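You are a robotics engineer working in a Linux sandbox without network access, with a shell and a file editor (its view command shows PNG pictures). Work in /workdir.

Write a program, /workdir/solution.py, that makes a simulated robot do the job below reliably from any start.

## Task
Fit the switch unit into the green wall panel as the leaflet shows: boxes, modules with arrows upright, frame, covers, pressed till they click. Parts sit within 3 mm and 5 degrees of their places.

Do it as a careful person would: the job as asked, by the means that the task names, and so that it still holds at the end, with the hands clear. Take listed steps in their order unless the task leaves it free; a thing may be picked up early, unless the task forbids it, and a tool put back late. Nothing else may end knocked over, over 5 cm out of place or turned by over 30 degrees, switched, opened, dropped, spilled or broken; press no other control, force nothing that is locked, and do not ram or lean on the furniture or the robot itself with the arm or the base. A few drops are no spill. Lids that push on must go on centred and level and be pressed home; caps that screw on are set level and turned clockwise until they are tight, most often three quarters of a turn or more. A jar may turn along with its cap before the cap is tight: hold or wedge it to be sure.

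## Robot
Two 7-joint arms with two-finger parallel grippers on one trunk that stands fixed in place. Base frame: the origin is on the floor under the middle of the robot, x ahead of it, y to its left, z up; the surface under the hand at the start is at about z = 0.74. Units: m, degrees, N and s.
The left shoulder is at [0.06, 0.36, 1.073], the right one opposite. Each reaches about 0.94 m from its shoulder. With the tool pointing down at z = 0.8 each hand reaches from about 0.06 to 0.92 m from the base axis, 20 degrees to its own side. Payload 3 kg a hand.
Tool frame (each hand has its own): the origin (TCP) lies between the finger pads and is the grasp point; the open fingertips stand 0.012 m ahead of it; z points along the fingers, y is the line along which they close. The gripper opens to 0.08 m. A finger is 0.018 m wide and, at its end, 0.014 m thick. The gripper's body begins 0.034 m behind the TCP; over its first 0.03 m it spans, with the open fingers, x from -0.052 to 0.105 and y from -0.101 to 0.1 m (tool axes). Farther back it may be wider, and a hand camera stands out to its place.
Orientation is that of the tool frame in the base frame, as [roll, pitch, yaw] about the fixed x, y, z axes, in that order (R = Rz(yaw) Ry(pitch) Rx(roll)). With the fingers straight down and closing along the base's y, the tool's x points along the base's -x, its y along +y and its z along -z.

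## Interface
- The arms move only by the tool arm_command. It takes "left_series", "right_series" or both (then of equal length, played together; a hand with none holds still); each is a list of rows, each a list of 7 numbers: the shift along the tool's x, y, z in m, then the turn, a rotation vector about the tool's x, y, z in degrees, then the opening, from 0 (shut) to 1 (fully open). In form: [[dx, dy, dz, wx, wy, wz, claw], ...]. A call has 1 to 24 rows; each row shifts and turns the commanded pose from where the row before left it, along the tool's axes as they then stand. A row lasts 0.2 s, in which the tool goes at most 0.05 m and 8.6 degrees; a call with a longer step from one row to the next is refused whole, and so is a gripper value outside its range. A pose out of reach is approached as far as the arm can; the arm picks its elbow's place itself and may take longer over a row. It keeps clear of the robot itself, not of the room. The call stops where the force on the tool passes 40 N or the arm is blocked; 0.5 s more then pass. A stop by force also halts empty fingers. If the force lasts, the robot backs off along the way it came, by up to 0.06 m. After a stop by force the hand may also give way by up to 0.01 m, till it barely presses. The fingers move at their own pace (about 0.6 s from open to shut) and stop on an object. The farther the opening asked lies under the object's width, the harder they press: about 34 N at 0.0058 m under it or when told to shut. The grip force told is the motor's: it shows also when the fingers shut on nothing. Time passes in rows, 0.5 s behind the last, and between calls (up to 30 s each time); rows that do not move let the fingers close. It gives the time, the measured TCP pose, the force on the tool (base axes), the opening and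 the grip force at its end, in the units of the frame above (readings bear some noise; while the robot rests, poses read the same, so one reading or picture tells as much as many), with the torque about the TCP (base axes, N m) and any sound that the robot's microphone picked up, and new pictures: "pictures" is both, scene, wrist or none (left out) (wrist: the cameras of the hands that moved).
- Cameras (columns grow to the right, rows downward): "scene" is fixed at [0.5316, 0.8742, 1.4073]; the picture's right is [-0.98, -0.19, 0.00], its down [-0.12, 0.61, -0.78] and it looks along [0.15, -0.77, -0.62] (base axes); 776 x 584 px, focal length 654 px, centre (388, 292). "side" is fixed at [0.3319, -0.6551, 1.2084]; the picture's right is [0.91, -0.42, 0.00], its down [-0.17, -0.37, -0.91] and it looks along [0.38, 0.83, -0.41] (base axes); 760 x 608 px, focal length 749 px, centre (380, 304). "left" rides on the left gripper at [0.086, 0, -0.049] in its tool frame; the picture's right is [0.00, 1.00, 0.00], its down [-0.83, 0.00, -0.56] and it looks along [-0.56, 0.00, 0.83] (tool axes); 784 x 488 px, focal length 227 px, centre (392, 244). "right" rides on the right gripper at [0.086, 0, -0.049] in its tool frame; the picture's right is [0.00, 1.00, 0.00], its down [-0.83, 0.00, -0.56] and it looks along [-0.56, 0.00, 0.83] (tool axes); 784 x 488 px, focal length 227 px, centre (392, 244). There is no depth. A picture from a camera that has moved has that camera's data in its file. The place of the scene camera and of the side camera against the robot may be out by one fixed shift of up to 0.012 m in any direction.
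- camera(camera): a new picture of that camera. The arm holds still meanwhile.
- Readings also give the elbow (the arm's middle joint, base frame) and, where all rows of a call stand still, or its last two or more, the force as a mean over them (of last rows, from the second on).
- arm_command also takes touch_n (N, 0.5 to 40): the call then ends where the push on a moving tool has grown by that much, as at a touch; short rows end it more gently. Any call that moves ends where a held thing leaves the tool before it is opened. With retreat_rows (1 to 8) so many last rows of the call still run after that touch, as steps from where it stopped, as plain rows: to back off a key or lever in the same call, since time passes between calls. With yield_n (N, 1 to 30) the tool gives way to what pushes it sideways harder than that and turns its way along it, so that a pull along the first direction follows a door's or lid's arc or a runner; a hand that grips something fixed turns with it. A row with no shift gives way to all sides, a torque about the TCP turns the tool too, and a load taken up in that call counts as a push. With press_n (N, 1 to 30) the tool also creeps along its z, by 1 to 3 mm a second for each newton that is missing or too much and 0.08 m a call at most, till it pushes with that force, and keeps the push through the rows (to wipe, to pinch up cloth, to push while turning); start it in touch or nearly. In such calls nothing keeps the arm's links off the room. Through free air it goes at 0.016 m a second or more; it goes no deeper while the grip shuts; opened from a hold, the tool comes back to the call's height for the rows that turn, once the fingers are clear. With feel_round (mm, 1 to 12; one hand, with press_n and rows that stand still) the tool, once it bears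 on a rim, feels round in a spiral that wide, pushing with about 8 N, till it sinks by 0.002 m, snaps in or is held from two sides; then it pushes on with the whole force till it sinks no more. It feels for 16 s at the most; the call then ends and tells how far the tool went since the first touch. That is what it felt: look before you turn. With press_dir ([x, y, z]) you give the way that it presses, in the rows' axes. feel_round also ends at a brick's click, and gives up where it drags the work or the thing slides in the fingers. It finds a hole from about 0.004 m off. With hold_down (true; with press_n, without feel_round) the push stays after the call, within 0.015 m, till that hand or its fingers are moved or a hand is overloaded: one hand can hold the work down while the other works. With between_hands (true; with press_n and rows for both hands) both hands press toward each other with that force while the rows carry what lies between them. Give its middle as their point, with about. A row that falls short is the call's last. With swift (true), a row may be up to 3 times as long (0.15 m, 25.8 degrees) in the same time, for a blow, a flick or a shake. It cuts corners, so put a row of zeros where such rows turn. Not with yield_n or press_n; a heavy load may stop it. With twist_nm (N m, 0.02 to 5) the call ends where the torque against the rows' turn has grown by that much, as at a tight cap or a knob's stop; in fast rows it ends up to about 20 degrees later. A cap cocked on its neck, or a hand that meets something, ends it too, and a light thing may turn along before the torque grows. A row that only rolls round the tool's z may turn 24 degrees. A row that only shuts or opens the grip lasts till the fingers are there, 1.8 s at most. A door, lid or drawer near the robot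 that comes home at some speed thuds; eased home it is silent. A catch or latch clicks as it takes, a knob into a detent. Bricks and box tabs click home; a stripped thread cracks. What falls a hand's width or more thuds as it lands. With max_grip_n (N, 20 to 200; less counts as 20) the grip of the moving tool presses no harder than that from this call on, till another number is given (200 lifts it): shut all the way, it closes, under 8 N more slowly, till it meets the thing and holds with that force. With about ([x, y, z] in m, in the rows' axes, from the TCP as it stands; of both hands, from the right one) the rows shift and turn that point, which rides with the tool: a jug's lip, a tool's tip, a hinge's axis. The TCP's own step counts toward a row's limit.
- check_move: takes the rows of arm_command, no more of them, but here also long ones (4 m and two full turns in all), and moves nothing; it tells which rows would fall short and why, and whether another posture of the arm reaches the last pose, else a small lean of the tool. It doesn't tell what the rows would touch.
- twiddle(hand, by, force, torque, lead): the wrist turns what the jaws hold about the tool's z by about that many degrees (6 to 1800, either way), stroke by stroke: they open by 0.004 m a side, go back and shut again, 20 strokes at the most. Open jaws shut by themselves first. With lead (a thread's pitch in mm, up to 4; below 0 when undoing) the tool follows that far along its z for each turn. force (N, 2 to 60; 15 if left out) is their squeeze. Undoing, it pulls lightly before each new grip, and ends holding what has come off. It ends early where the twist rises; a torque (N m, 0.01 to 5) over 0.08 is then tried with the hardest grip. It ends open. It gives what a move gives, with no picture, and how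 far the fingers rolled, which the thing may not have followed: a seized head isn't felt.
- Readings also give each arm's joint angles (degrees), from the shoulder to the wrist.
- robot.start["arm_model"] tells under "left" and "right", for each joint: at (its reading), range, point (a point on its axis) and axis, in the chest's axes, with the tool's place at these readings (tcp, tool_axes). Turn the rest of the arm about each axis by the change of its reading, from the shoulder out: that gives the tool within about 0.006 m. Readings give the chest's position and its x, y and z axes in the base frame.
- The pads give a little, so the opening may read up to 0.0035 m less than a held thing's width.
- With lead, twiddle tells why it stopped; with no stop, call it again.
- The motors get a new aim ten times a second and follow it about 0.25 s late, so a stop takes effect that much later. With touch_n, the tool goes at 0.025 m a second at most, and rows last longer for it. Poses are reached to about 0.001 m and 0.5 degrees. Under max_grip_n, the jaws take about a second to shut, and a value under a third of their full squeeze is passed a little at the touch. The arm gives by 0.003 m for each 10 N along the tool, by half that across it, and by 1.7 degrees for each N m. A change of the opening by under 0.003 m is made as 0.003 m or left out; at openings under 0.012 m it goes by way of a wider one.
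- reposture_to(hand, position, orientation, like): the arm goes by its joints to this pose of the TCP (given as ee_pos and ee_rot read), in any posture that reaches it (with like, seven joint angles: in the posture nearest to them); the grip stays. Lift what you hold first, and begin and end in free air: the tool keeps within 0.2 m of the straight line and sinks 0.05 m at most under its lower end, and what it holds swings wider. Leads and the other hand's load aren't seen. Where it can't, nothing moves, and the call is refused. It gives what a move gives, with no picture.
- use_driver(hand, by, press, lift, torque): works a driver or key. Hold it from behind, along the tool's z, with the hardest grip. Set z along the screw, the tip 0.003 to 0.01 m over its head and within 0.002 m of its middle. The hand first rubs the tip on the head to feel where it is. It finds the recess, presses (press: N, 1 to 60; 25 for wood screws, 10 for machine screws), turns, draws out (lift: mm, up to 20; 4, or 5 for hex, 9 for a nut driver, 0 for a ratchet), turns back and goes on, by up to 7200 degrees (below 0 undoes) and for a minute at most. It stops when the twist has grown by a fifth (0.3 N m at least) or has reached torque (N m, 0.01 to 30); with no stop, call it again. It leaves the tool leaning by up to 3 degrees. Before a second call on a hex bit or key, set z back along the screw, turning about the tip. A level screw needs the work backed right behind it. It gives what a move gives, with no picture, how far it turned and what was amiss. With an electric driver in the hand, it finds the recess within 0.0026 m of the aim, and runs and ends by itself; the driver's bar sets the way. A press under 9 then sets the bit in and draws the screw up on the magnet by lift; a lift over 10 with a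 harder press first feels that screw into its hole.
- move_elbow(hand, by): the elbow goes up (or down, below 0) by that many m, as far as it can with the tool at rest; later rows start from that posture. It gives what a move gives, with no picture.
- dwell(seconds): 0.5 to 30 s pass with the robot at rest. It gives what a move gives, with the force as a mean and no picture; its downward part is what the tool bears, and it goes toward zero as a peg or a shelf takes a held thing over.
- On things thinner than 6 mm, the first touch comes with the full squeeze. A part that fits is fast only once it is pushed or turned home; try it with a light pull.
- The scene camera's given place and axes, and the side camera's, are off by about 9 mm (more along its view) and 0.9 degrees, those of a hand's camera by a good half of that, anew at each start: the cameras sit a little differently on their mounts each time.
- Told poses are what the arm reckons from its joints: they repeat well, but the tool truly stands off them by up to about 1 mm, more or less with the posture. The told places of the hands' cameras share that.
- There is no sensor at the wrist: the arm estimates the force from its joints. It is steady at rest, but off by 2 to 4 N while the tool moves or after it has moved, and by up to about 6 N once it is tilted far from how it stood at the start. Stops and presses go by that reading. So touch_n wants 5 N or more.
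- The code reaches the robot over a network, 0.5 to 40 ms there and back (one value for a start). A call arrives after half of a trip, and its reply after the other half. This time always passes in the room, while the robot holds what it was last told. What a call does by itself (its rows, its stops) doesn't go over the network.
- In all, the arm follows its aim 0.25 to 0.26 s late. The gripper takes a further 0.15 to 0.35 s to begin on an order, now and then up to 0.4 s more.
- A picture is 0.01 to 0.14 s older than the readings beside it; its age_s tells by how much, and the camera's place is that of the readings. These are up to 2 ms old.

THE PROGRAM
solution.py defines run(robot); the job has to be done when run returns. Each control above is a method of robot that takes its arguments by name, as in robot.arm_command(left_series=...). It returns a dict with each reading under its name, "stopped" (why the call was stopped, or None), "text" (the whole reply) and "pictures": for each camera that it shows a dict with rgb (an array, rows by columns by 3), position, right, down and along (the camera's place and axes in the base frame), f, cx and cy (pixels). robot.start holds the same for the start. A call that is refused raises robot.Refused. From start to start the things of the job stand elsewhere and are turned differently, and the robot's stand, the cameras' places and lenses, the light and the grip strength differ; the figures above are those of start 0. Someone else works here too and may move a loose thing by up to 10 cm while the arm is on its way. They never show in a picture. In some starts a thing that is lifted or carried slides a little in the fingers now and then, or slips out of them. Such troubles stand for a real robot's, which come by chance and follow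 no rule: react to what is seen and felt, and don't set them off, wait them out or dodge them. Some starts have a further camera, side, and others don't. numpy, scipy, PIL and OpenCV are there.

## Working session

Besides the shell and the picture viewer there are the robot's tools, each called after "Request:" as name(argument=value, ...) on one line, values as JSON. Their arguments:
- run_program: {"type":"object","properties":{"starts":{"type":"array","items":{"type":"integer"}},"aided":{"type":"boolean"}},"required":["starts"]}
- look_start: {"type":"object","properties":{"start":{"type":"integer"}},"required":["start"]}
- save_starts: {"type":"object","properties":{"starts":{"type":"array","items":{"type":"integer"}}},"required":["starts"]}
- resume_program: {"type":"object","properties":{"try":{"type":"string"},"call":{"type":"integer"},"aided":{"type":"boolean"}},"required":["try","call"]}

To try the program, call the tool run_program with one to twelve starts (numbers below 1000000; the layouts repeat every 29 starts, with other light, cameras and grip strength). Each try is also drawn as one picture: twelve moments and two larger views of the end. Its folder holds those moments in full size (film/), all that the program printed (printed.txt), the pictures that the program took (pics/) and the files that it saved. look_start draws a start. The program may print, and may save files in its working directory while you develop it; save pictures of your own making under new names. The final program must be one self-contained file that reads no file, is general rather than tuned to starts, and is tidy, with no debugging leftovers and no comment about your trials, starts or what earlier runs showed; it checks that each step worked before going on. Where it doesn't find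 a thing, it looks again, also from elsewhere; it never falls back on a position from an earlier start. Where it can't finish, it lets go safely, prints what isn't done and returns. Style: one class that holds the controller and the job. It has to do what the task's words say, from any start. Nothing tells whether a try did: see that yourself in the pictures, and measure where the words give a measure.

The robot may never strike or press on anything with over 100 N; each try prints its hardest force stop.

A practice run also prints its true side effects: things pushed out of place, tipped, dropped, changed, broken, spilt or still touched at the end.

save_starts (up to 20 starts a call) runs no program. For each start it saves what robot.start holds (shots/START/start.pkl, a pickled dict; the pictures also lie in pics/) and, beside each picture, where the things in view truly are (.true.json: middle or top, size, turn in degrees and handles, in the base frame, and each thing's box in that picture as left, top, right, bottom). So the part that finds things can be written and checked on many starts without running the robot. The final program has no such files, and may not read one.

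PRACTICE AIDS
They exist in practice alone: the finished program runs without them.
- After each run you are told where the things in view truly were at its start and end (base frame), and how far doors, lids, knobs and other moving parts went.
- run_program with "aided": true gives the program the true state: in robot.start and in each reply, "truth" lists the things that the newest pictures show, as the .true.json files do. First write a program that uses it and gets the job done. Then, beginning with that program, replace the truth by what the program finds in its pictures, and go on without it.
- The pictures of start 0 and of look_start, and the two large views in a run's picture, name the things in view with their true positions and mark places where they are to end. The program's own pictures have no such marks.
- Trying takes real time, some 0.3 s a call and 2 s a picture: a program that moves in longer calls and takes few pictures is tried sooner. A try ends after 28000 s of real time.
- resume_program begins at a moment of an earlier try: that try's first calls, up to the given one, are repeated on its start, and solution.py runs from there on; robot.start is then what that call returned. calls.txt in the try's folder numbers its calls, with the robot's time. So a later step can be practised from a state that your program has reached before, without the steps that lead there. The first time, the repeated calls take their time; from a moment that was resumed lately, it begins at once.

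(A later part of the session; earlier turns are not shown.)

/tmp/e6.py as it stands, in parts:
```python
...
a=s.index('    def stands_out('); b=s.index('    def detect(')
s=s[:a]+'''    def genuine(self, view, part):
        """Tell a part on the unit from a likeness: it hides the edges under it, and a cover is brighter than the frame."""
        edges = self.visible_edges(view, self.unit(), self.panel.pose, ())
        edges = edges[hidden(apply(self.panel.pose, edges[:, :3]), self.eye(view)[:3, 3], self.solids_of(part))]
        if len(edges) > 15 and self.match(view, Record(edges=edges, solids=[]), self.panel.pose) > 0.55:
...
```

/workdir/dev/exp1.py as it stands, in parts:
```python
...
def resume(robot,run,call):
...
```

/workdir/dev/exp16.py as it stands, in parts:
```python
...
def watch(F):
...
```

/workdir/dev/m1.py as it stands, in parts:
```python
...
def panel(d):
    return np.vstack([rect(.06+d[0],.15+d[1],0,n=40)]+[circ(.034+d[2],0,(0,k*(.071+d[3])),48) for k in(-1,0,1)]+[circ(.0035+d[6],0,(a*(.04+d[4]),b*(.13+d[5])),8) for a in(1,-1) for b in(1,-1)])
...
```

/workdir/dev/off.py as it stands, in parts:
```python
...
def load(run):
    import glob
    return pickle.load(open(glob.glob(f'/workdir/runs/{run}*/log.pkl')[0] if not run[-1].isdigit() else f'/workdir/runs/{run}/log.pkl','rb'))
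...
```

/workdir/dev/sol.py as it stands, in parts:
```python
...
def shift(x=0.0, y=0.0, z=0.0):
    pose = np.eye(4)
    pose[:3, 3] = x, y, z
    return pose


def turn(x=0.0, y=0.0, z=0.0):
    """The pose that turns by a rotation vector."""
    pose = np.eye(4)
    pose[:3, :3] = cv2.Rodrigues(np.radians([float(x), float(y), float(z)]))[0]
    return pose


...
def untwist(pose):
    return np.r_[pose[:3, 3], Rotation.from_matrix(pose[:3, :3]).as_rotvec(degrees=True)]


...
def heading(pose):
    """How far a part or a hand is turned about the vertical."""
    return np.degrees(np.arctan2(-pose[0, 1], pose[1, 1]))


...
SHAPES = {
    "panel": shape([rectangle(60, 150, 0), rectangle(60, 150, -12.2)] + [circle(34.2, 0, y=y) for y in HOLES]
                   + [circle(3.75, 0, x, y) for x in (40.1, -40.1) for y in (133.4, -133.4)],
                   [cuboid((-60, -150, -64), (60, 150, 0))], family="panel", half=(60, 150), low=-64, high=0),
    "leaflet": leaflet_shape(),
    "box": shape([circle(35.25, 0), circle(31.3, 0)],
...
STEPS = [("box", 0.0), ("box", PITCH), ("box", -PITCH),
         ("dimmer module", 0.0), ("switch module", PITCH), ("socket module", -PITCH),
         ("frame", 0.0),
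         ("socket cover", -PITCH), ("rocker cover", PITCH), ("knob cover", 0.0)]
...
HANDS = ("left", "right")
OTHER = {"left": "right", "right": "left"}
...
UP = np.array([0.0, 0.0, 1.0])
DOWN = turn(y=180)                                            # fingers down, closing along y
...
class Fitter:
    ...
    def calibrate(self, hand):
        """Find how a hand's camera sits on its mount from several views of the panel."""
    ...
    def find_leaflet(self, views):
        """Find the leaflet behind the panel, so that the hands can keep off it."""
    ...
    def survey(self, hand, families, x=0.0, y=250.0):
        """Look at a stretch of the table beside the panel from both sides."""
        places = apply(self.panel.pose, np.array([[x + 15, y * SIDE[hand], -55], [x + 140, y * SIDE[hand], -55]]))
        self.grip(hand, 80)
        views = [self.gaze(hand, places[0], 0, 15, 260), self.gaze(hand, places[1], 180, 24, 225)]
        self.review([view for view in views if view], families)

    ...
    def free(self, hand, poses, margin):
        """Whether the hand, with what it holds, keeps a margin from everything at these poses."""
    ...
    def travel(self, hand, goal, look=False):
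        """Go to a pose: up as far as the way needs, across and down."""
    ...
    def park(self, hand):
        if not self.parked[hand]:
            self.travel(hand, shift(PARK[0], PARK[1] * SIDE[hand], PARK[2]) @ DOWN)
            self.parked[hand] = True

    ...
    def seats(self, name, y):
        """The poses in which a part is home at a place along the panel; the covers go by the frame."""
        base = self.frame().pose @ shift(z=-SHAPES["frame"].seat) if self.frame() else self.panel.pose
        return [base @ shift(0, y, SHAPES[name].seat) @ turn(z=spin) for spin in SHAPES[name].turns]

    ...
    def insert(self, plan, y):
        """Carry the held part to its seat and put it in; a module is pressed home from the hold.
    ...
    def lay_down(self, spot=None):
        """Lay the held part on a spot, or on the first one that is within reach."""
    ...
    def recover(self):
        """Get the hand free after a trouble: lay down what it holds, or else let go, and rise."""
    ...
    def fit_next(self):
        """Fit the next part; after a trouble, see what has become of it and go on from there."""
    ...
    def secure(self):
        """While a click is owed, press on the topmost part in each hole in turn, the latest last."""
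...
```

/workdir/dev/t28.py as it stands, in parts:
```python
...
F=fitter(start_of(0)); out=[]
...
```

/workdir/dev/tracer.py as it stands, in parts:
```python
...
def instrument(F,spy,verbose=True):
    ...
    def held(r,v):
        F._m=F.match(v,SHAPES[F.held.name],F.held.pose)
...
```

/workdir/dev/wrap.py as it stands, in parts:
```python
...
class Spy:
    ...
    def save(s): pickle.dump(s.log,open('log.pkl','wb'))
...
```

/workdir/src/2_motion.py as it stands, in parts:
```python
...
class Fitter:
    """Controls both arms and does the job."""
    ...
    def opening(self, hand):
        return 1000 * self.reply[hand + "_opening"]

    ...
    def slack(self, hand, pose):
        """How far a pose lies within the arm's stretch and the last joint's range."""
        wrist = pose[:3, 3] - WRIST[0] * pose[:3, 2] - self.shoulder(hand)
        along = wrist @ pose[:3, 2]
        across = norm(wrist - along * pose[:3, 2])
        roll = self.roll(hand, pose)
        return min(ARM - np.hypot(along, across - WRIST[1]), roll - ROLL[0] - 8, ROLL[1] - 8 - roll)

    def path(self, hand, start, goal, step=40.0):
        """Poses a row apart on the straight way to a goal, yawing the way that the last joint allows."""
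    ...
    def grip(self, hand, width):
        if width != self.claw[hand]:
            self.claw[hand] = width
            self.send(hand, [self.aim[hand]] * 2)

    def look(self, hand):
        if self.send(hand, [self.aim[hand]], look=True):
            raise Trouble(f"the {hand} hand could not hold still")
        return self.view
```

```bash
cd /workdir && grep -n "PLAN\|fetched" runs/076_start4115/trace.txt | sed -n 1,10p; sed -n 88,106p runs/075_start4115/calls.txt | tr '\n' ';'; python3 - <<'E'
import pickle,sys
sys.path.insert(0,'dev'); import sol
L=pickle.load(open('runs/076_start4115/log.pkl','rb'))
for e in L:
    s=pickle.loads(e['state'])
    if len(s['fitted'])==3: print(e['call'],e['hand'],e['tag'],s['held'] and s['held'].name,[p.name for p in s['loose']])
E
```

```text
7:[21 94s] PLAN box 0.0 left (240, 0) lean 0 cost 0 gape 80 
10:[26 127s]  fetched op 65.8
20:[41 146s] PLAN box 71.0 left (330, 0) lean 0 cost 0 gape 80 
23:[47 159s]  fetched op 66.8
33:[61 177s] PLAN box -71.0 left (270, 0) lean 0 cost 0 gape 80 
36:[67 186s]  fetched op 66.60000000000001
46:[82 206s] PLAN dimmer module 0.0 right (0, 0) lean 0 cost 4 gape 62 
49:[89 220s]  fetched op 41.4
59:[109 242s] PLAN switch module 71.0 right (0, 0) lean 0 cost 1 gape 62 
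63:[115 252s]  fetched op 41.2
88 223.2 s arm_command;89 224.8 s arm_command;90 228.6 s arm_command;91 229.8 s arm_command;92 233.3 s arm_command;93 234.5 s arm_command;94 235.8 s arm_command;95 237.7 s arm_command;96 238.6 s arm_command;97 241.6 s arm_command;98 242.8 s arm_command;99 244.1 s arm_command;100 245.7 s arm_command;101 247.4 s arm_command;102 255.6 s arm_command;103 264.0 s arm_command;104 269.4 s arm_command;105 270.4 s arm_command;106 300.6 s arm_command;85 right fetch None ['frame', 'socket cover', 'switch module', 'knob cover', 'rocker cover', 'socket module', 'dimmer module']
90 right insert dimmer module ['frame', 'socket cover', 'switch module', 'knob cover', 'rocker cover', 'socket module']
91 right insert dimmer module ['frame', 'socket cover', 'switch module', 'knob cover', 'rocker cover', 'socket module']
97 right insert dimmer module ['frame', 'socket cover', 'switch module', 'knob cover', 'rocker cover', 'socket module']
109 right release None ['frame', 'socket cover', 'switch module', 'knob cover', 'rocker cover', 'socket module']
```

```bash
cd /workdir && cat >> dev/exp16.py <<'E'
def go_on(robot,src,call,hand,upto=10):
    from exp1 import resume
    spy=Spy(robot); F=resume(spy,src,call); spy.fitter=F; instrument(F,spy); watch(F); out=open('trace.txt','w',buffering=1)
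    F.held=None; F.hand=hand; F.parked={hand:False,OTHER[hand]:True}; F.claw={h:round(F.opening(h)) for h in HANDS}
    F.todo=list(STEPS[len(F.fitted):]); F.upset={SHAPES[F.todo[0][0]].family}
    with contextlib.redirect_stdout(out):
        try:
            F.look(hand)
            while F.todo and len(F.fitted)<upto: F.fit_next(); F.secure()
            F.park(F.hand)
        except Exception: traceback.print_exc(file=out)
    spy.save()
    for l in open('trace.txt'):
        if not l.startswith(('[','  ')): print(l[:150].rstrip())
E
cat > solution.py <<'E'
import sys; sys.path.insert(0,'/workdir/dev')
import exp16
def run(robot): exp16.go_on(robot,'076_start4115',90,'right',7)
E
```

```text
(no output)
```

Request:
resume_program(try="075_start4115", call=101)

```text
start 4115: the program ran to its end; ended at 499 s after 118 calls; force stops 0; side effects: none; picture: runs/077_start4115/film.png
truly, at the start (base frame, m): grey triple frame middle [0.75, 0.05, 0.764], turned -90.0 degrees; orange cavity box middle [0.575, 0.267, 0.775], turned -90.0 degrees; orange cavity box middle [0.575, 0.37, 0.775], turned -90.0 degrees; orange cavity box middle [0.68, 0.267, 0.775], turned -90.0 degrees; black switch module middle [0.477, -0.278, 0.76], turned -95.0 degrees; rocker cover middle [0.774, 0.352, 0.761], turned 162.0 degrees; blue dimmer module middle [0.73, -0.161, 0.772], turned 2.0 degrees; knob cover middle [0.762, -0.285, 0.764], turned 41.0 degrees; red socket module middle [0.527, -0.175, 0.772], turned -98.0 degrees; socket cover middle [0.778, 0.259, 0.761], turned -160.0 degrees; green wall panel middle [0.6, 0.05, 0.784], turned -90.0 degrees; switch kit board middle [0.66, 0.05, 0.75], turned -90.0 degrees
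truly, at the end (base frame, m): grey triple frame middle [0.601, 0.051, 0.824], turned -90.0 degrees; orange cavity box middle [0.6, -0.021, 0.794], turned -125.0 degrees; orange cavity box middle [0.6, 0.121, 0.794], turned -115.0 degrees; orange cavity box middle [0.6, 0.05, 0.794], turned -118.0 degrees; black switch module middle [0.6, 0.121, 0.811], turned -90.0 degrees; rocker cover middle [0.774, 0.352, 0.761], turned 162.0 degrees; blue dimmer module middle [0.6, 0.05, 0.811], turned -90.0 degrees; knob cover middle [0.762, -0.285, 0.764], turned 41.0 degrees; red socket module middle [0.6, -0.021, 0.811], turned -90.0 degrees; socket cover middle [0.778, 0.259, 0.761], turned -160.0 degrees
Trying again: there is no way to take the fallen module.
```

```bash
cd /workdir && cp dev/final_v5.py solution.py; grep -v "held m\|seat \|push " $(ls -d runs/* | tail -1)/trace.txt | cut -c1-260 | head -70
```

```text
[4 257s] survey ('right', ['module'], 0, 250) ['frame 0.85 751,50,768 y0 t0', 'socket cover 0.78 778,259,764 y110 t0', 'switch module 0.75 477,-277,768 y-5 t1', 'knob cover 0.71 761,-286,764 y41 t0', 'rocker cover 0.68 774,352,764 y-108 t1', 'socket module 0.6
[4 257s] PLAN dimmer module 0.0 right (180, 0) lean 5 cost 27 gape 80 
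[5 273s]  confirm True fallen module 0.85 697.40 -47.32 785.87 yaw -30.8 tilt 0.4
Trying again: there is no way to take the fallen module.
[7 299s] PLAN switch module 71.0 right (0, 0) lean 0 cost 1 gape 62 
[9 303s]  confirm True switch module 0.92 476.45 -278.30 767.49 yaw -5.0 tilt 0.2
[11 306s]    feel miss 1.0 -0.35 0.35 0.91 F [-0.6  2.3  1.7]
[13 309s]  fetched op 41.2
[19 318s]    feel miss 0.6 0.25 -0.50 -0.19 F [-0.8  1.3 -0.1]
      call 25 t 323.4 | stopped in row 2 (right hand): the force on the tool changed by as much as was asked; the commanded pose now l []
[25 323s]    feel miss 1.8 0.17 0.01 1.84 F [0.9 0.7 1.7]
      call 30 t 327.1 |  ['heard: snap']
[33 331s] PLAN socket module -71.0 right (90, 0) lean 0 cost 0 gape 62 
[35 335s]  confirm True socket module 0.91 526.73 -175.58 779.31 yaw -8.1 tilt 1.0
[37 338s]    feel miss 1.0 -0.04 0.36 0.89 F [0.1 2.3 1.7]
[39 341s]  fetched op 41.2
[46 350s]    feel miss 0.6 -0.52 0.16 0.19 F [-0.2  1.3  1.2]
      call 52 t 355.1 | stopped in row 2 (right hand): the force on the tool changed by as much as was asked; the commanded pose now l []
[52 355s]    feel miss 2.3 0.04 0.63 2.25 F [0.6 1.6 2.3]
      call 57 t 358.8 |  ['heard: snap']
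[64 375s] survey ('right', ['module'], 0, 250) ['frame 0.81 756,50,768 y6 t0', 'socket cover 0.78 778,259,764 y110 t0', 'knob cover 0.71 761,-286,764 y41 t0', 'rocker cover 0.68 774,352,764 y-108 t1', 'fallen module 0.58 699,-49,787 y-31 t0']
[64 375s] PLAN dimmer module 0.0 right (180, 0) lean 0 cost 21 gape 80 
[65 392s]  confirm True fallen module 0.86 697.33 -47.79 785.41 yaw -30.9 tilt 0.5
[65 392s] PLAN dimmer module 0.0 right (180, 0) lean 5 cost 56 gape 80 
[66 409s]  confirm True fallen module 0.86 697.33 -47.54 785.36 yaw -30.7 tilt 0.7
[68 413s]    feel miss 1.0 0.52 -0.31 -0.80 F [0.5 1.4 1.1]
[70 416s]  fetched op 70.6
      call 72 t 422.1 | stopped in row 10 (right hand): the force on the tool changed by as much as was asked; the commanded pose now  []
[72 422s]    feel miss 4.3 0.91 0.48 4.21 F [1.1 0.3 0.9]
[76 431s] PLAN dimmer module 0.0 right (180, 0) lean 0 cost 1 gape 62 
[78 440s]  confirm True dimmer module 0.95 324.06 58.17 767.97 yaw -28.1 tilt 0.3
[80 443s]    feel miss 0.6 0.29 -0.21 0.43 F [-0.1  1.5  0.7]
[82 446s]  fetched op 41.4
[89 455s]    feel miss 0.9 -0.32 0.73 0.51 F [0.4 2.4 0.8]
[95 460s]    feel miss 2.0 -0.01 0.61 1.87 F [1.6 2.2 2.3]
      call 99 t 463.1 |  ['heard: snap']
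[102 467s] PLAN frame 0.0 left (180, 35.5) lean 0 cost 2 gape 36 
[105 479s]  confirm True frame 1.10 756.16 50.39 768.75 yaw 7.1 tilt 0.2
[107 482s]    feel miss 0.3 0.21 -0.03 -0.27 F [0.  0.4 0.9]
[109 484s]  fetched op 25.6
[115 491s]    feel miss 1.1 -0.25 0.04 -1.06 F [0.  0.8 0.6]
```

```bash
cd /workdir && cat >> dev/exp16.py <<'E'
class Again(Exception): pass
def practice(robot,drops=4):
    n=int(os.getcwd().split('start')[-1]); rng=np.random.default_rng(n)
    spy=Spy(robot); F=Fitter(spy); spy.fitter=F; instrument(F,spy); watch(F); out=open('trace.txt','w',buffering=1)
    F.todo=[STEPS[(3,0,4,9,5,3)[n%6]]]; left=[drops]; count=[0]; survey=F.survey
    def s(*a):
        count[0]+=1
        if count[0]>8: raise KeyboardInterrupt
        return survey(*a)
    F.survey=s
    def insert(plan,y):
        m=F.held.model; print('TAKEN',F.held.name); count[0]=0
        if not left[0]: F.lay_down(); F.todo.clear(); raise Again
        left[0]-=1; spin=heading(F.seats(F.held.name,y)[plan.seat]@DOWN)-heading(F.panel.pose@DOWN)
        for _ in range(300):
            x=rng.choice([1,1,1,-1])*rng.uniform(63,80)
            pose=F.panel.pose@shift(x,rng.uniform(-130,130),-m.low+rng.uniform(13,25))@turn(z=spin+rng.uniform(-50,50)); goal=pose@F.held.grasp
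            if F.slack(F.hand,goal)>10 and F.free(F.hand,[goal],10): break
        F.travel(F.hand,goal); F.grip(F.hand,min(80,m.width+14)); print('DROPPED at',untwist(inv(F.panel.pose)@pose)[:3].round())
        F.upset.add(m.family); F.hemmed.clear(); F.recover(); raise Again
    F.insert=insert
    with contextlib.redirect_stdout(out):
        try:
            for hand in HANDS[::-1]:
                F.find_leaflet(F.calibrate(hand)); F.survey(hand,["box","module","cover","frame"])
            while F.todo:
                with contextlib.suppress(Again): F.fit_next()
            print('ALL RETAKEN')
        except KeyboardInterrupt: print('GAVE UP')
        except Trouble as t: print('FAILED',t)
        except Exception: traceback.print_exc(file=out)
    spy.save()
    print(' | '.join(l[:70].rstrip().replace('Trying again: ','') for l in open('trace.txt') if not l.startswith(('[','  ','RAKED','STROKE','DROPPED'))))
E
cat > solution.py <<'E'
import sys; sys.path.insert(0,'/workdir/dev')
from exp16 import practice as run
E
```

```text
(no output)
```

Request:
run_program(starts=[7002,7003,7004,7005,7006,7007], aided=true)

```text
start 7002: the program ran to its end; ended at 585 s after 120 calls; force stops 0; side effects: none; picture: runs/078_start7002/film.png
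truly, at the start (base frame, m): grey triple frame middle [0.75, 0.0, 0.764], turned -90.0 degrees; orange cavity box middle [0.575, 0.217, 0.775], turned -90.0 degrees; orange cavity box middle [0.559, 0.323, 0.775], turned 164.0 degrees; orange cavity box middle [0.68, 0.217, 0.775], turned -90.0 degrees; black switch module middle [0.528, -0.343, 0.772], turned -109.0 degrees; rocker cover middle [0.697, 0.326, 0.761], turned -40.0 degrees; blue dimmer module middle [0.75, -0.238, 0.772], turned 176.0 degrees; knob cover middle [0.664, -0.359, 0.764], turned 127.0 degrees; red socket module middle [0.487, -0.209, 0.76], turned 1.0 degrees; socket cover middle [0.765, 0.17, 0.761], turned -90.0 degrees; green wall panel middle [0.6, 0.0, 0.784], turned -90.0 degrees; switch kit board middle [0.66, 0.0, 0.75], turned -90.0 degrees
truly, at the end (base frame, m): grey triple frame middle [0.756, 0.007, 0.764], turned -85.0 degrees; orange cavity box middle [0.575, 0.217, 0.775], turned -90.0 degrees; orange cavity box middle [0.559, 0.323, 0.775], turned 164.0 degrees; orange cavity box middle [0.68, 0.217, 0.775], turned -90.0 degrees; black switch module middle [0.528, -0.343, 0.772], turned -109.0 degrees; rocker cover middle [0.697, 0.326, 0.761], turned -40.0 degrees; blue dimmer module middle [0.694, -0.118, 0.782], turned -86.0 degrees; knob cover middle [0.664, -0.359, 0.764], turned 127.0 degrees; red socket module middle [0.487, -0.209, 0.76], turned 1.0 degrees; socket cover middle [0.765, 0.17, 0.761], turned -90.0 degrees; switch kit board middle [0.66, 0.0, 0.75], turned -90.0 degrees; green wall panel middle [0.602, 0.001, 0.784], turned -89.0 degrees; switch unit leaflet middle [0.952, -0.018, 0.873], turned -98.0 degrees
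TAKEN dimmer module | TAKEN dimmer module | TAKEN dimmer module | GAVE UP

start 7003: the program ran to its end; ended at 657 s after 150 calls; force stops 0; side effects: none; picture: runs/078_start7003/film.png
truly, at the start (base frame, m): grey triple frame middle [0.75, 0.15, 0.764], turned -90.0 degrees; orange cavity box middle [0.56, 0.371, 0.775], turned -86.0 degrees; orange cavity box middle [0.575, 0.47, 0.775], turned -90.0 degrees; orange cavity box middle [0.68, 0.367, 0.775], turned -90.0 degrees; black switch module middle [0.505, -0.185, 0.767], turned -2.0 degrees; rocker cover middle [0.781, 0.45, 0.761], turned 63.0 degrees; blue dimmer module middle [0.748, -0.059, 0.772], turned -14.0 degrees; knob cover middle [0.773, -0.2, 0.764], turned -33.0 degrees; red socket module middle [0.575, -0.067, 0.772], turned -90.0 degrees; socket cover middle [0.766, 0.356, 0.761], turned -73.0 degrees; green wall panel middle [0.6, 0.15, 0.784], turned -90.0 degrees; switch kit board middle [0.66, 0.15, 0.75], turned -90.0 degrees
truly, at the end (base frame, m): grey triple frame middle [0.751, 0.15, 0.764], turned -90.0 degrees; orange cavity box middle [0.359, 0.15, 0.763], turned -115.0 degrees; orange cavity box middle [0.692, 0.158, 0.797], turned -64.0 degrees; orange cavity box middle [0.694, 0.08, 0.798], turned -123.0 degrees; black switch module middle [0.505, -0.185, 0.767], turned -2.0 degrees; rocker cover middle [0.781, 0.45, 0.761], turned 63.0 degrees; blue dimmer module middle [0.748, -0.059, 0.772], turned -14.0 degrees; knob cover middle [0.773, -0.2, 0.764], turned -33.0 degrees; red socket module middle [0.575, -0.067, 0.772], turned -90.0 degrees; socket cover middle [0.766, 0.356, 0.761], turned -73.0 degrees; green wall panel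 middle [0.6, 0.15, 0.784], turned -90.0 degrees; switch kit board middle [0.66, 0.15, 0.75], turned -90.0 degrees
TAKEN box | TAKEN box | TAKEN box | TAKEN box | there is no way to take the fallen box. | there is no way to take the box. | RAKE box [114. -74. -25.] yaw -2 | there is no way to take the box. | RAKE box [110. -72. -20.] yaw -5 | there is no way to take the box. | TAKEN box | ALL RETAKEN

start 7004: the program ran to its end; ended at 528 s after 109 calls; force stops 0; side effects: none; picture: runs/078_start7004/film.png
truly, at the start (base frame, m): grey triple frame middle [0.8, 0.0, 0.764], turned -90.0 degrees; orange cavity box middle [0.625, 0.217, 0.775], turned -90.0 degrees; orange cavity box middle [0.625, 0.32, 0.775], turned -90.0 degrees; orange cavity box middle [0.73, 0.217, 0.775], turned -90.0 degrees; black switch module middle [0.556, -0.339, 0.768], turned 28.0 degrees; rocker cover middle [0.73, 0.315, 0.761], turned -90.0 degrees; blue dimmer module middle [0.802, -0.206, 0.772], turned -150.0 degrees; knob cover middle [0.783, -0.344, 0.764], turned -164.0 degrees; red socket module middle [0.536, -0.232, 0.76], turned 91.0 degrees; socket cover middle [0.848, 0.212, 0.761], turned -42.0 degrees; green wall panel middle [0.65, 0.0, 0.784], turned -90.0 degrees; switch kit board middle [0.71, 0.0, 0.75], turned -90.0 degrees
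truly, at the end (base frame, m): grey triple frame middle [0.806, -0.002, 0.764], turned -100.0 degrees; orange cavity box middle [0.625, 0.217, 0.775], turned -90.0 degrees; orange cavity box middle [0.625, 0.32, 0.775], turned -90.0 degrees; orange cavity box middle [0.73, 0.217, 0.775], turned -90.0 degrees; black switch module middle [0.835, 0.027, 0.789], turned -90.0 degrees; rocker cover middle [0.73, 0.315, 0.761], turned -90.0 degrees; blue dimmer module middle [0.802, -0.206, 0.772], turned -150.0 degrees; knob cover middle [0.783, -0.344, 0.764], turned -164.0 degrees; red socket module middle [0.536, -0.232, 0.76], turned 91.0 degrees; socket cover middle [0.848, 0.212, 0.761], turned -42.0 degrees; switch kit board middle [0.71, 0.0, 0.75], turned -90.0 degrees; green wall panel middle [0.654, 0.0, 0.784], turned -90.0 degrees
TAKEN switch module | TAKEN switch module | TAKEN switch module | GAVE UP

start 7005: the program ran to its end; ended at 753 s after 251 calls; force stops 1, the hardest at 40 N; side effects: none; picture: runs/078_start7005/film.png
truly, at the start (base frame, m): grey triple frame middle [0.8, 0.15, 0.764], turned -90.0 degrees; orange cavity box middle [0.639, 0.445, 0.775], turned -94.0 degrees; orange cavity box middle [0.83, 0.442, 0.775], turned 171.0 degrees; orange cavity box middle [0.712, 0.354, 0.775], turned -4.0 degrees; black switch module middle [0.546, -0.189, 0.766], turned -165.0 degrees; rocker cover middle [0.73, 0.465, 0.761], turned -90.0 degrees; blue dimmer module middle [0.763, -0.081, 0.772], turned 56.0 degrees; knob cover middle [0.769, -0.186, 0.764], turned 164.0 degrees; red socket module middle [0.625, -0.067, 0.772], turned -90.0 degrees; socket cover middle [0.862, 0.332, 0.758], turned 3.0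 degrees; green wall panel middle [0.65, 0.15, 0.784], turned -90.0 degrees; switch kit board middle [0.71, 0.15, 0.75], turned -90.0 degrees
truly, at the end (base frame, m): grey triple frame middle [0.803, 0.152, 0.764], turned -82.0 degrees; orange cavity box middle [0.639, 0.445, 0.775], turned -94.0 degrees; orange cavity box middle [0.83, 0.442, 0.775], turned 171.0 degrees; orange cavity box middle [0.712, 0.354, 0.775], turned -4.0 degrees; black switch module middle [0.546, -0.189, 0.766], turned -165.0 degrees; rocker cover middle [0.73, 0.465, 0.761], turned -90.0 degrees; blue dimmer module middle [0.763, -0.081, 0.772], turned 56.0 degrees; knob cover middle [0.41, 0.151, 0.752], turned 90.0 degrees; red socket module middle [0.625, -0.067, 0.772], turned -90.0 degrees; socket cover middle [0.862, 0.332, 0.758], turned 3.0 degrees; green wall panel middle [0.65, 0.15, 0.784], turned -90.0 degrees; switch kit board middle [0.71, 0.15, 0.75], turned -90.0 degrees
TAKEN knob cover | TAKEN knob cover | TAKEN knob cover | TAKEN knob cover | it found no way there; nothing moved. | it found no way there; nothing moved. | TAKEN knob cover | ALL RETAKEN

start 7006: the program ran to its end; ended at 772 s after 207 calls; force stops 0; side effects: none; picture: runs/078_start7006/film.png
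truly, at the start (base frame, m): grey triple frame middle [0.7, 0.05, 0.764], turned -90.0 degrees; orange cavity box middle [0.525, 0.267, 0.775], turned -90.0 degrees; orange cavity box middle [0.586, 0.369, 0.775], turned -105.0 degrees; orange cavity box middle [0.63, 0.267, 0.775], turned -90.0 degrees; black switch module middle [0.525, -0.27, 0.772], turned -90.0 degrees; rocker cover middle [0.784, 0.312, 0.755], turned 131.0 degrees; blue dimmer module middle [0.718, -0.127, 0.772], turned 159.0 degrees; knob cover middle [0.627, -0.31, 0.764], turned 39.0 degrees; red socket module middle [0.43, -0.213, 0.76], turned 172.0 degrees; socket cover middle [0.715, 0.22, 0.761], turned -90.0 degrees; green wall panel middle [0.55, 0.05, 0.784], turned -90.0 degrees; switch kit board middle [0.61, 0.05, 0.75], turned -90.0 degrees; switch unit leaflet middle [0.922, -0.04, 0.873], turned -83.0 degrees
truly, at the end (base frame, m): grey triple frame middle [0.705, 0.061, 0.764], turned -81.0 degrees; orange cavity box middle [0.525, 0.267, 0.775], turned -90.0 degrees; orange cavity box middle [0.586, 0.369, 0.775], turned -105.0 degrees; orange cavity box middle [0.63, 0.267, 0.775], turned -90.0 degrees; black switch module middle [0.525, -0.27, 0.772], turned -90.0 degrees; rocker cover middle [0.784, 0.312, 0.755], turned 131.0 degrees; blue dimmer module middle [0.722, -0.13, 0.772], turned 159.0 degrees; knob cover middle [0.627, -0.31, 0.764], turned 39.0 degrees; red socket module middle [0.36, 0.051, 0.76], turned -90.0 degrees; socket cover middle [0.715, 0.22, 0.761], turned -90.0 degrees; green wall panel middle [0.55, 0.05, 0.784], turned -90.0 degrees; switch kit board middle [0.61, 0.05, 0.75], turned -90.0 degrees
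TAKEN socket module | TAKEN socket module | TAKEN socket module | the left hand was stopped: stopped in row 12 (left hand) | TAKEN socket module | TAKEN socket module | ALL RETAKEN

start 7007: the program ran to its end; ended at 613 s after 215 calls; force stops 0; side effects: none; picture: runs/078_start7007/film.png
truly, at the start (base frame, m): grey triple frame middle [0.75, 0.0, 0.764], turned -90.0 degrees; orange cavity box middle [0.575, 0.217, 0.775], turned -90.0 degrees; orange cavity box middle [0.575, 0.32, 0.775], turned -90.0 degrees; orange cavity box middle [0.68, 0.217, 0.775], turned -90.0 degrees; black switch module middle [0.563, -0.341, 0.772], turned 156.0 degrees; rocker cover middle [0.74, 0.305, 0.761], turned 141.0 degrees; blue dimmer module middle [0.812, -0.225, 0.768], turned 105.0 degrees; knob cover middle [0.705, -0.324, 0.764], turned 87.0 degrees; red socket module middle [0.541, -0.207, 0.772], turned 163.0 degrees; socket cover middle [0.795, 0.218, 0.761], turned 16.0 degrees; green wall panel middle [0.6, 0.0, 0.784], turned -90.0 degrees; switch kit board middle [0.66, 0.0, 0.75], turned -90.0 degrees
truly, at the end (base frame, m): grey triple frame middle [0.783, -0.001, 0.764], turned -118.0 degrees; orange cavity box middle [0.575, 0.217, 0.775], turned -90.0 degrees; orange cavity box middle [0.575, 0.32, 0.775], turned -90.0 degrees; orange cavity box middle [0.68, 0.217, 0.775], turned -90.0 degrees; black switch module middle [0.563, -0.341, 0.772], turned 156.0 degrees; rocker cover middle [0.74, 0.305, 0.761], turned 141.0 degrees; blue dimmer module middle [0.41, 0.0, 0.76], turned 0.0 degrees; knob cover middle [0.705, -0.324, 0.764], turned 87.0 degrees; red socket module middle [0.543, -0.215, 0.772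], turned 174.0 degrees; socket cover middle [0.795, 0.218, 0.761], turned 16.0 degrees; green wall panel middle [0.603, 0.001, 0.784], turned -89.0 degrees; switch kit board middle [0.66, 0.0, 0.75], turned -90.0 degrees
TAKEN dimmer module | TAKEN dimmer module | TAKEN dimmer module | the left hand was stopped: stopped in row 11 (left hand) | the right hand was stopped: stopped (right hand): the he | TAKEN dimmer module | TAKEN dimmer module | ALL RETAKEN
```

```bash
cd /workdir && cp dev/final_v5.py solution.py
```

```text
(no output)
```

```bash
cd /workdir && for s in 7002 7004; do echo == $s; grep -v "held m\|seat \|push " runs/078_start$s/trace.txt | tail -12 | python3 -c "
import sys,re
for l in sys.stdin:
    if 'survey' in l: print(l[:l.index('[',3)], [x for x in re.findall(r\"'([^']*)'\",l[l.index(')'):]) if 'module' in x or 'frame' in x])
    else: print(l[:150].rstrip())"; done; echo == 7003; grep -v "held m\|seat \|push \|survey\|feel" runs/078_start7003/trace.txt | tail -32 | cut -c1-200; python3 - <<'E'
import pickle,sys,numpy as np
sys.path.insert(0,'dev'); from sol import *
from PIL import Image, ImageDraw
W=Image.new('RGB',(1600,3*300))
for row,s in enumerate((7002,7004,7003)):
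    L=pickle.load(open(f'runs/078_start{s}/log.pkl','rb')); S=[]
    tgt={7002:(.694,-.118,.782),7004:(.835,.027,.789),7003:(.693,.12,.797)}[s]
    for e in L[-19:]:
        p=e['pic']; d=np.array(tgt)-p['position']; z=d@p['along']
        u,v=p['cx']+p['f']*(d@p['right'])/z,p['cy']+p['f']*(d@p['down'])/z
        if z>0 and 60<u<720 and 30<v<400: S.append((norm(d),u,v,e))
    S.sort(key=lambda t:t[0])
    for i,(d,u,v,e) in enumerate(S[:4]):
        im=Image.fromarray(np.asarray(e['pic']['rgb'],np.uint8)).crop((u-100,v-75,u+100,v+75)).resize((400,300),Image.LANCZOS)
        ImageDraw.Draw(im).text((2,2),f"{s} {e['call']} {d:.2f}",fill='yellow',stroke_width=1,stroke_fill='black'); W.paste(im,(i*400,row*300))
W.save('view/a.png')
E
```

```text
== 7002
[75 340s]  fetched op 41.300000000000004
TAKEN dimmer module
DROPPED at [ 69. -61.  49.]
[85 374s] survey ('left',  ['socket module 0.84 487,-209,769 y91 t0', 'switch module 0.66 528,-343,781 y-19 t0', 'upturned module 0.16 833,-184,768 y91 t15', 'fallen module 0.00 864,-71,782 y-9 t1']
[90 406s] survey ('right',  ['socket module 0.84 487,-209,769 y91 t0', 'switch module 0.66 528,-343,781 y-19 t0', 'upturned module 0.45 691,-113,768 y7 t10', 'fallen module 0.00 864,-71,782 y-9 t1']
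[95 438s] survey ('left',  ['socket module 0.84 487,-209,769 y91 t0', 'switch module 0.66 528,-343,781 y-19 t0', 'upturned module 0.45 691,-113,768 y7 t10', 'fallen module 0.00 864,-71,782 y-9 t1']
[100 468s] survey ('right',  ['socket module 0.84 487,-209,769 y91 t0', 'switch module 0.66 528,-343,781 y-19 t0', 'upturned module 0.45 691,-113,768 y7 t10', 'fallen module 0.00 864,-71,782 y-9 t1']
[105 496s] survey ('left',  ['socket module 0.84 487,-209,769 y91 t0', 'switch module 0.66 528,-343,781 y-19 t0', 'upturned module 0.00 691,-113,768 y7 t10', 'fallen module 0.00 864,-71,782 y-9 t1']
[110 527s] survey ('right',  ['socket module 0.84 487,-209,769 y91 t0', 'switch module 0.66 528,-343,781 y-19 t0', 'upturned module 0.43 705,-109,762 y1 t7', 'fallen module 0.00 864,-71,782 y-9 t1']
[115 557s] survey ('left',  ['socket module 0.84 487,-209,769 y91 t0', 'switch module 0.66 528,-343,781 y-19 t0', 'upturned module 0.43 705,-109,762 y1 t7', 'fallen module 0.00 864,-71,782 y-9 t1']
[120 585s] survey ('right',  ['socket module 0.84 487,-209,769 y91 t0', 'switch module 0.77 529,-342,780 y-19 t1', 'upturned module 0.00 705,-109,762 y1 t7', 'fallen module 0.00 864,-71,782 y-9 t1']
GAVE UP
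== 7004
[65 294s]  fetched op 41.300000000000004
TAKEN switch module
DROPPED at [68. 67. 49.]
[74 322s] survey ('left',  ['socket module 0.83 536,-233,768 y-178 t1', 'dimmer module 0.75 802,-206,780 y-60 t0', 'frame 0.68 807,-2,769 y170 t0']
[79 351s] survey ('right',  ['socket module 0.83 536,-233,768 y-178 t1', 'dimmer module 0.75 802,-206,780 y-60 t0', 'frame 0.68 807,-2,769 y170 t0']
[84 383s] survey ('left',  ['socket module 0.83 536,-233,768 y-178 t1', 'dimmer module 0.82 802,-204,782 y-60 t0', 'frame 0.68 807,-2,769 y170 t0']
[89 413s] survey ('right',  ['socket module 0.83 536,-233,768 y-178 t1', 'dimmer module 0.82 802,-204,782 y-60 t0', 'frame 0.68 807,-2,769 y170 t0']
[94 441s] survey ('left',  ['socket module 0.83 536,-233,768 y-178 t1', 'dimmer module 0.82 802,-204,782 y-60 t0', 'frame 0.68 807,-2,769 y170 t0']
[99 469s] survey ('right',  ['dimmer module 0.83 802,-206,780 y-60 t0', 'socket module 0.83 536,-233,768 y-178 t1', 'frame 0.68 807,-2,769 y170 t0']
[104 497s] survey ('left',  ['dimmer module 0.83 802,-206,780 y-60 t0', 'socket module 0.83 536,-233,768 y-178 t1', 'frame 0.68 807,-2,769 y170 t0']
[109 528s] survey ('right',  ['dimmer module 0.83 802,-206,780 y-60 t0', 'socket module 0.83 536,-233,768 y-178 t1', 'frame 0.68 807,-2,769 y170 t0']
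GAVE UP
== 7003
[45 192s]  fetched op 67.0
TAKEN box
DROPPED at [-71. -20.  62.]
[49 201s] PLAN box 0.0 left (210, 0) lean 0 cost 18 gape 80 
[50 210s]  confirm False box 0.00 724.30 160.63 802.92 yaw 5.2 tilt 7.2
[73 309s] PLAN box 0.0 left (0, 0) lean 5 cost 50 gape 80 spot
[74 330s]  confirm False fallen box 0.00 675.78 159.40 786.07 yaw 179.6 tilt 3.6
[74 330s] PLAN box 0.0 left (0, 0) lean 0 cost 0 gape 80 
[76 339s]  confirm True upturned box 1.04 411.64 133.65 786.50 yaw 0.0 tilt 0.3
[80 345s]  fetched op 66.19999999999999
      call 96 t 379.2 | stopped in row 10 (right hand): the force on the tool changed by as much as was asked; the commanded pose now  []
[99 386s] PLAN box 0.0 right (90, 0) lean 0 cost 0 gape 80 
[100 391s]  confirm True box 1.14 410.74 152.08 786.67 yaw 5.0 tilt 0.2
[104 396s]  fetched op 66.8
TAKEN box
DROPPED at [  77. -112.   61.]
Trying again: there is no way to take the fallen box.
Trying again: there is no way to take the box.
RAKE box [114. -74. -25.] yaw -2
RAKED 0s [('upturned box', np.float64(0.52), [73.0, -114.0, 50.0]), ('box', 0.0, [114.0, -74.0, -25.0]), ('fallen box', 0.0, [73.0, -5.0, 1.0])]
Trying again: there is no way to take the box.
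RAKE box [110. -72. -20.] yaw -5
RAKED 0s [('upturned box', np.float64(0.52), [74.0, -114.0, 50.0]), ('box', 0.0, [110.0, -72.0, -20.0]), ('fallen box', 0.0, [73.0, -5.0, 1.0])]
Trying again: there is no way to take the box.
[140 633s] PLAN box 0.0 right (0, 0) lean 0 cost 1 gape 80 
[141 638s]  confirm False box 1.06 671.01 31.65 870.22 yaw 1.4 tilt 13.3
[141 638s] PLAN box 0.0 right (120, 0) lean 0 cost 4 gape 80 
[142 643s]  confirm True box 1.02 671.32 31.53 870.43 yaw 1.4 tilt 13.1
[146 648s]  fetched op 65.9
TAKEN box
      call 148 t 653.9 | stopped in row 10 (right hand): the force on the tool changed by as much as was asked; the commanded pose now  []
ALL RETAKEN
```

View /workdir/view/a.png

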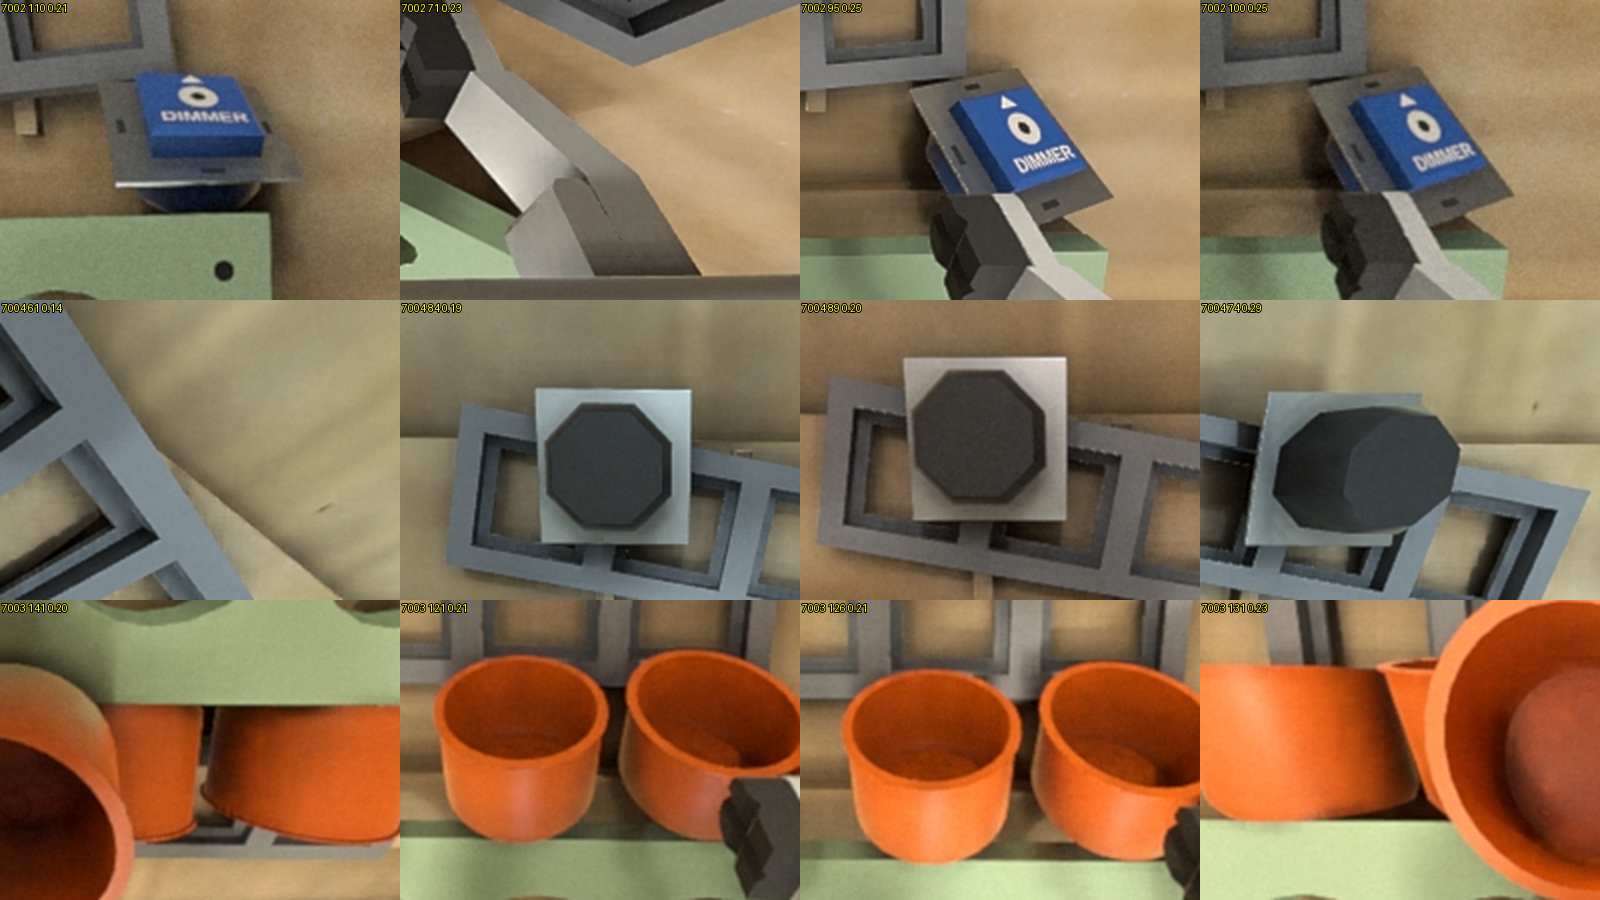

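```bash
cd /workdir && cat dev/off.py; sed -n 1,16p src/3_vision.py; sed -n 113,175p src/3_vision.py
```

```text
import sys,pickle,json,time; sys.path.insert(0,'/workdir/dev')
import build
import numpy as np, cv2
from sol import *
np.set_printoptions(precision=2,suppress=True,linewidth=170)
NAMES={'grey triple frame':'frame','orange cavity box':'box','black switch module':'switch module','blue dimmer module':'dimmer module','red socket module':'socket module','green wall panel':'panel'}
def fitter(start):
    return Fitter(Record(start=start,Refused=KeyError))
def view_of(F,e):
    F.reply=e['read']; return F.keep_view(e['hand'],e['pic'])
def truths(T):
    out=[]
    for t in T or []:
        n=NAMES.get(t['name'],t['name'])
        out.append(Record(name=n,c=1000*np.array(t['centre']),yaw=wrap(t.get('yaw',0)+90),tilt=t.get('tilt',0),z=1000*np.array(t.get('foot_top_z',[0,0]))))
    return out
def middle(p):
    m=SHAPES[p.name]; return apply(p.pose,np.array([[0,0,(m.low+m.high)/2]]))[0]
def draw(F,view,parts,scale=2,crop=None):
    im=(np.exp(view.image)-40).clip(0,255).astype(np.uint8)[...,::-1]
    im=cv2.resize(im,None,fx=scale,fy=scale,interpolation=cv2.INTER_CUBIC)
    for p in parts:
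        e=F.visible_edges(view,SHAPES[p.name],p.pose,[s for q in parts if q is not p for s in F.solids_of(q)])
        if len(e):
            for u in F.project(view,apply(p.pose,e[:,:3]))[0]:
                cv2.circle(im,tuple(np.round(((u+.5)*scale-.5)*8).astype(int).tolist()),8,(255,0,255),-1,cv2.LINE_AA,3)
    if crop: im=im[crop[1]*scale:crop[3]*scale,crop[0]*scale:crop[2]*scale]
    return im
def load(run):
    import glob
    return pickle.load(open(glob.glob(f'/workdir/runs/{run}*/log.pkl')[0] if not run[-1].isdigit() else f'/workdir/runs/{run}/log.pkl','rb'))
def restore(F,e):
    st=pickle.loads(e['state'])
    for k,v in st.items(): setattr(F,k,v)
    if F.held: F.held.model=SHAPES[F.held.name]
    return view_of(F,e)
def draw_status(F,view,model,pose,others=(),scale=1.25):
    im=(np.exp(view.image)-40).clip(0,255).astype(np.uint8)[...,::-1]
    im=cv2.resize(im,None,fx=scale,fy=scale,interpolation=cv2.INTER_CUBIC)
    e=F.visible_edges(view,model,pose,others)
    _,way,w=F.trace(view,e,pose,2)
    for u,a,b in zip(F.project(view,apply(pose,e[:,:3]))[0],way,w):
        c=(0,0,255) if b<0.5 else (0,255,0) if abs(a)<0.7 else (255,0,0)
        cv2.circle(im,tuple(np.round(((u+.5)*scale-.5)*8).astype(int).tolist()),12,c,-1,cv2.LINE_AA,3)
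    return im
def start_of(run): return pickle.load(open('/workdir/shots/0/start.pkl','rb'))
    # ------------------------------------------------------------ pictures

    def keep_view(self, hand, picture):
        """Store a hand's picture with the pose it was taken from and its colours relative to the wood."""
        rgb = np.asarray(picture["rgb"], np.float32)
        logs = np.log(cv2.GaussianBlur(rgb, (0, 0), 0.7) + 4)
        tone = np.dstack([logs[..., 0] - logs[..., 1], logs[..., 2] - logs[..., 1], logs[..., 1]])
        some = tone[::4, ::4].reshape(-1, 3)
        warm = some[(abs(some[:, 0] - 0.22) < 0.16) & (abs(some[:, 1] + 0.42) < 0.2) & (some[:, 2] > 4)]
        if len(warm) > 2000 or hand not in self.wood:
            self.wood[hand] = np.median(warm, axis=0) if len(warm) else np.array([0.21, -0.38, 4.9])
        self.view = Record(hand=hand, tool=self.tool(hand), opening=self.opening(hand), held=self.held,
                           image=np.log(rgb + 40), tone=(tone - self.wood[hand]).astype(np.float32), maps=None,
                           f=picture["f"], centre=np.array([picture["cx"], picture["cy"]]) - 0.5)
        return self.view

    def match(self, view, model, pose, others=()):
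        """The share of a model's visible edges that the picture shows where they should be."""
        edges = self.visible_edges(view, model, pose, others)
        if len(edges) < min(0.2 * len(model.edges), 70):
            return 0.0
        _, way, weight = self.trace(view, edges, pose, 2)
        depth = apply(inv(self.eye(view)) @ pose, edges[:, :3])[:, 2]
        return float(np.mean(weight * np.exp(-(way / np.maximum(0.9, 0.45 * view.f / depth)) ** 2)))

    def lock_on(self, view, model, guess, spread, others=()):
        """The best of the fits that start near to and far from a guess, as its match and its pose."""
        poses = [self.fit([view], model, guess, spread, reaches, others) for reaches in REACHES]
        return best_of((self.match(view, model, pose, others), pose) for pose in poses)

    def maps(self, view):
        """A picture's edge directions (as doubled angles), and the patches that have each family's colours."""
        if view.maps is None:
            grey = view.image.mean(-1, keepdims=True)
            image = cv2.GaussianBlur(grey + 2 * (view.image - grey), (0, 0), 0.8)
            dx, dy = cv2.Sobel(image, -1, 1, 0, scale=1 / 8), cv2.Sobel(image, -1, 0, 1, scale=1 / 8)
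            xx, xy, yy = (dx * dx).sum(-1), (dx * dy).sum(-1), (dy * dy).sum(-1)
            view.maps = {"edges": cv2.GaussianBlur(np.dstack([xx - yy, 2 * xy]) / (xx + yy + 0.004)[..., None], (0, 0), 1.3)}
            red, blue, light = np.moveaxis(view.tone, -1, 0)
            green = (red < -0.2) & (blue < 0.2) & (blue > -0.1) & (light > -0.5)
            azure, scarlet = blue - red > 0.85, (red > 0.3) & (blue > -0.15) | (red > -0.03) & (blue > 0.15)
            plain = (red < -0.03) & (blue > 0.09) & (blue - red > 0.17) & ~green & ~azure
            masks = {"panel": green, "box": red > 0.3, "module": plain | azure | scarlet, "frame": plain, "cover": plain,
                     "leaflet": (red < 0) & (blue > 0.08)}
            for family, mask in masks.items():
                view.maps[family] = cv2.GaussianBlur(mask.astype(np.float32), (0, 0), 0.8)[..., None]
        return view.maps

    def fill(self, view, model, poses, others=()):
        """For poses close together: the share of a part's colour on its face, and just outside it (bar the fitted frame)."""
        middle = poses[len(poses) // 2]
        points, eye = apply(middle, model.field), self.eye(view)[:3, 3]
        shown = self.seen(view, points, others)
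        alike = move_solids(self.frame().pose, [cuboid((-41, -112, -9), (41, 112, 5))]) if self.frame() else []
        outside = ~hidden(1.6 * points - 0.6 * eye, eye, move_solids(middle, model.solids) + alike)[shown]
        within = gaps(model.field[shown] - (0, 0, 0.5), model.solids) < 0
        values = self.sample(self.maps(view)[model.family], self.project(view, apply(poses, model.field[shown]))[0])[..., 0]
        return values @ within / max(within.sum(), 1), values @ outside / max(outside.sum(), 1)

    def search(self, view, model, guesses, offsets, others=()):
        """The likeliest of some guessed poses, each tried at many offsets."""
        best = (-np.inf, guesses[0])
        for guess in guesses:
            edges = self.visible_edges(view, model, guess, others)
            if len(edges):
                poses = np.repeat(guess[None], len(offsets), axis=0)
                poses[:, :3, 3] += offsets @ guess[:3, :3].T
                pixels, normal, inside = self.normals(view, edges[::len(edges) // 60 + 1], poses)
                doubled = np.stack([normal[..., 0] ** 2 - normal[..., 1] ** 2, 2 * normal[..., 0] * normal[..., 1]], -1)
                contrast = ((self.sample(self.maps(view)["edges"], pixels) * doubled).sum(-1) * inside).mean(-1)
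                within, outside = self.fill(view, model, poses, others)
                merit = contrast + within - 0.5 * outside
                best = best_of([best, (merit.max(), poses[merit.argmax()])])
        return best[1]

    def score(self, view, model, pose, others=()):
        within, outside = self.fill(view, model, pose[None], others)
        return self.match(view, model, pose, others) * min(within[0] / 0.8, 1) ** 2 * (1 - 0.6 * outside[0])
```

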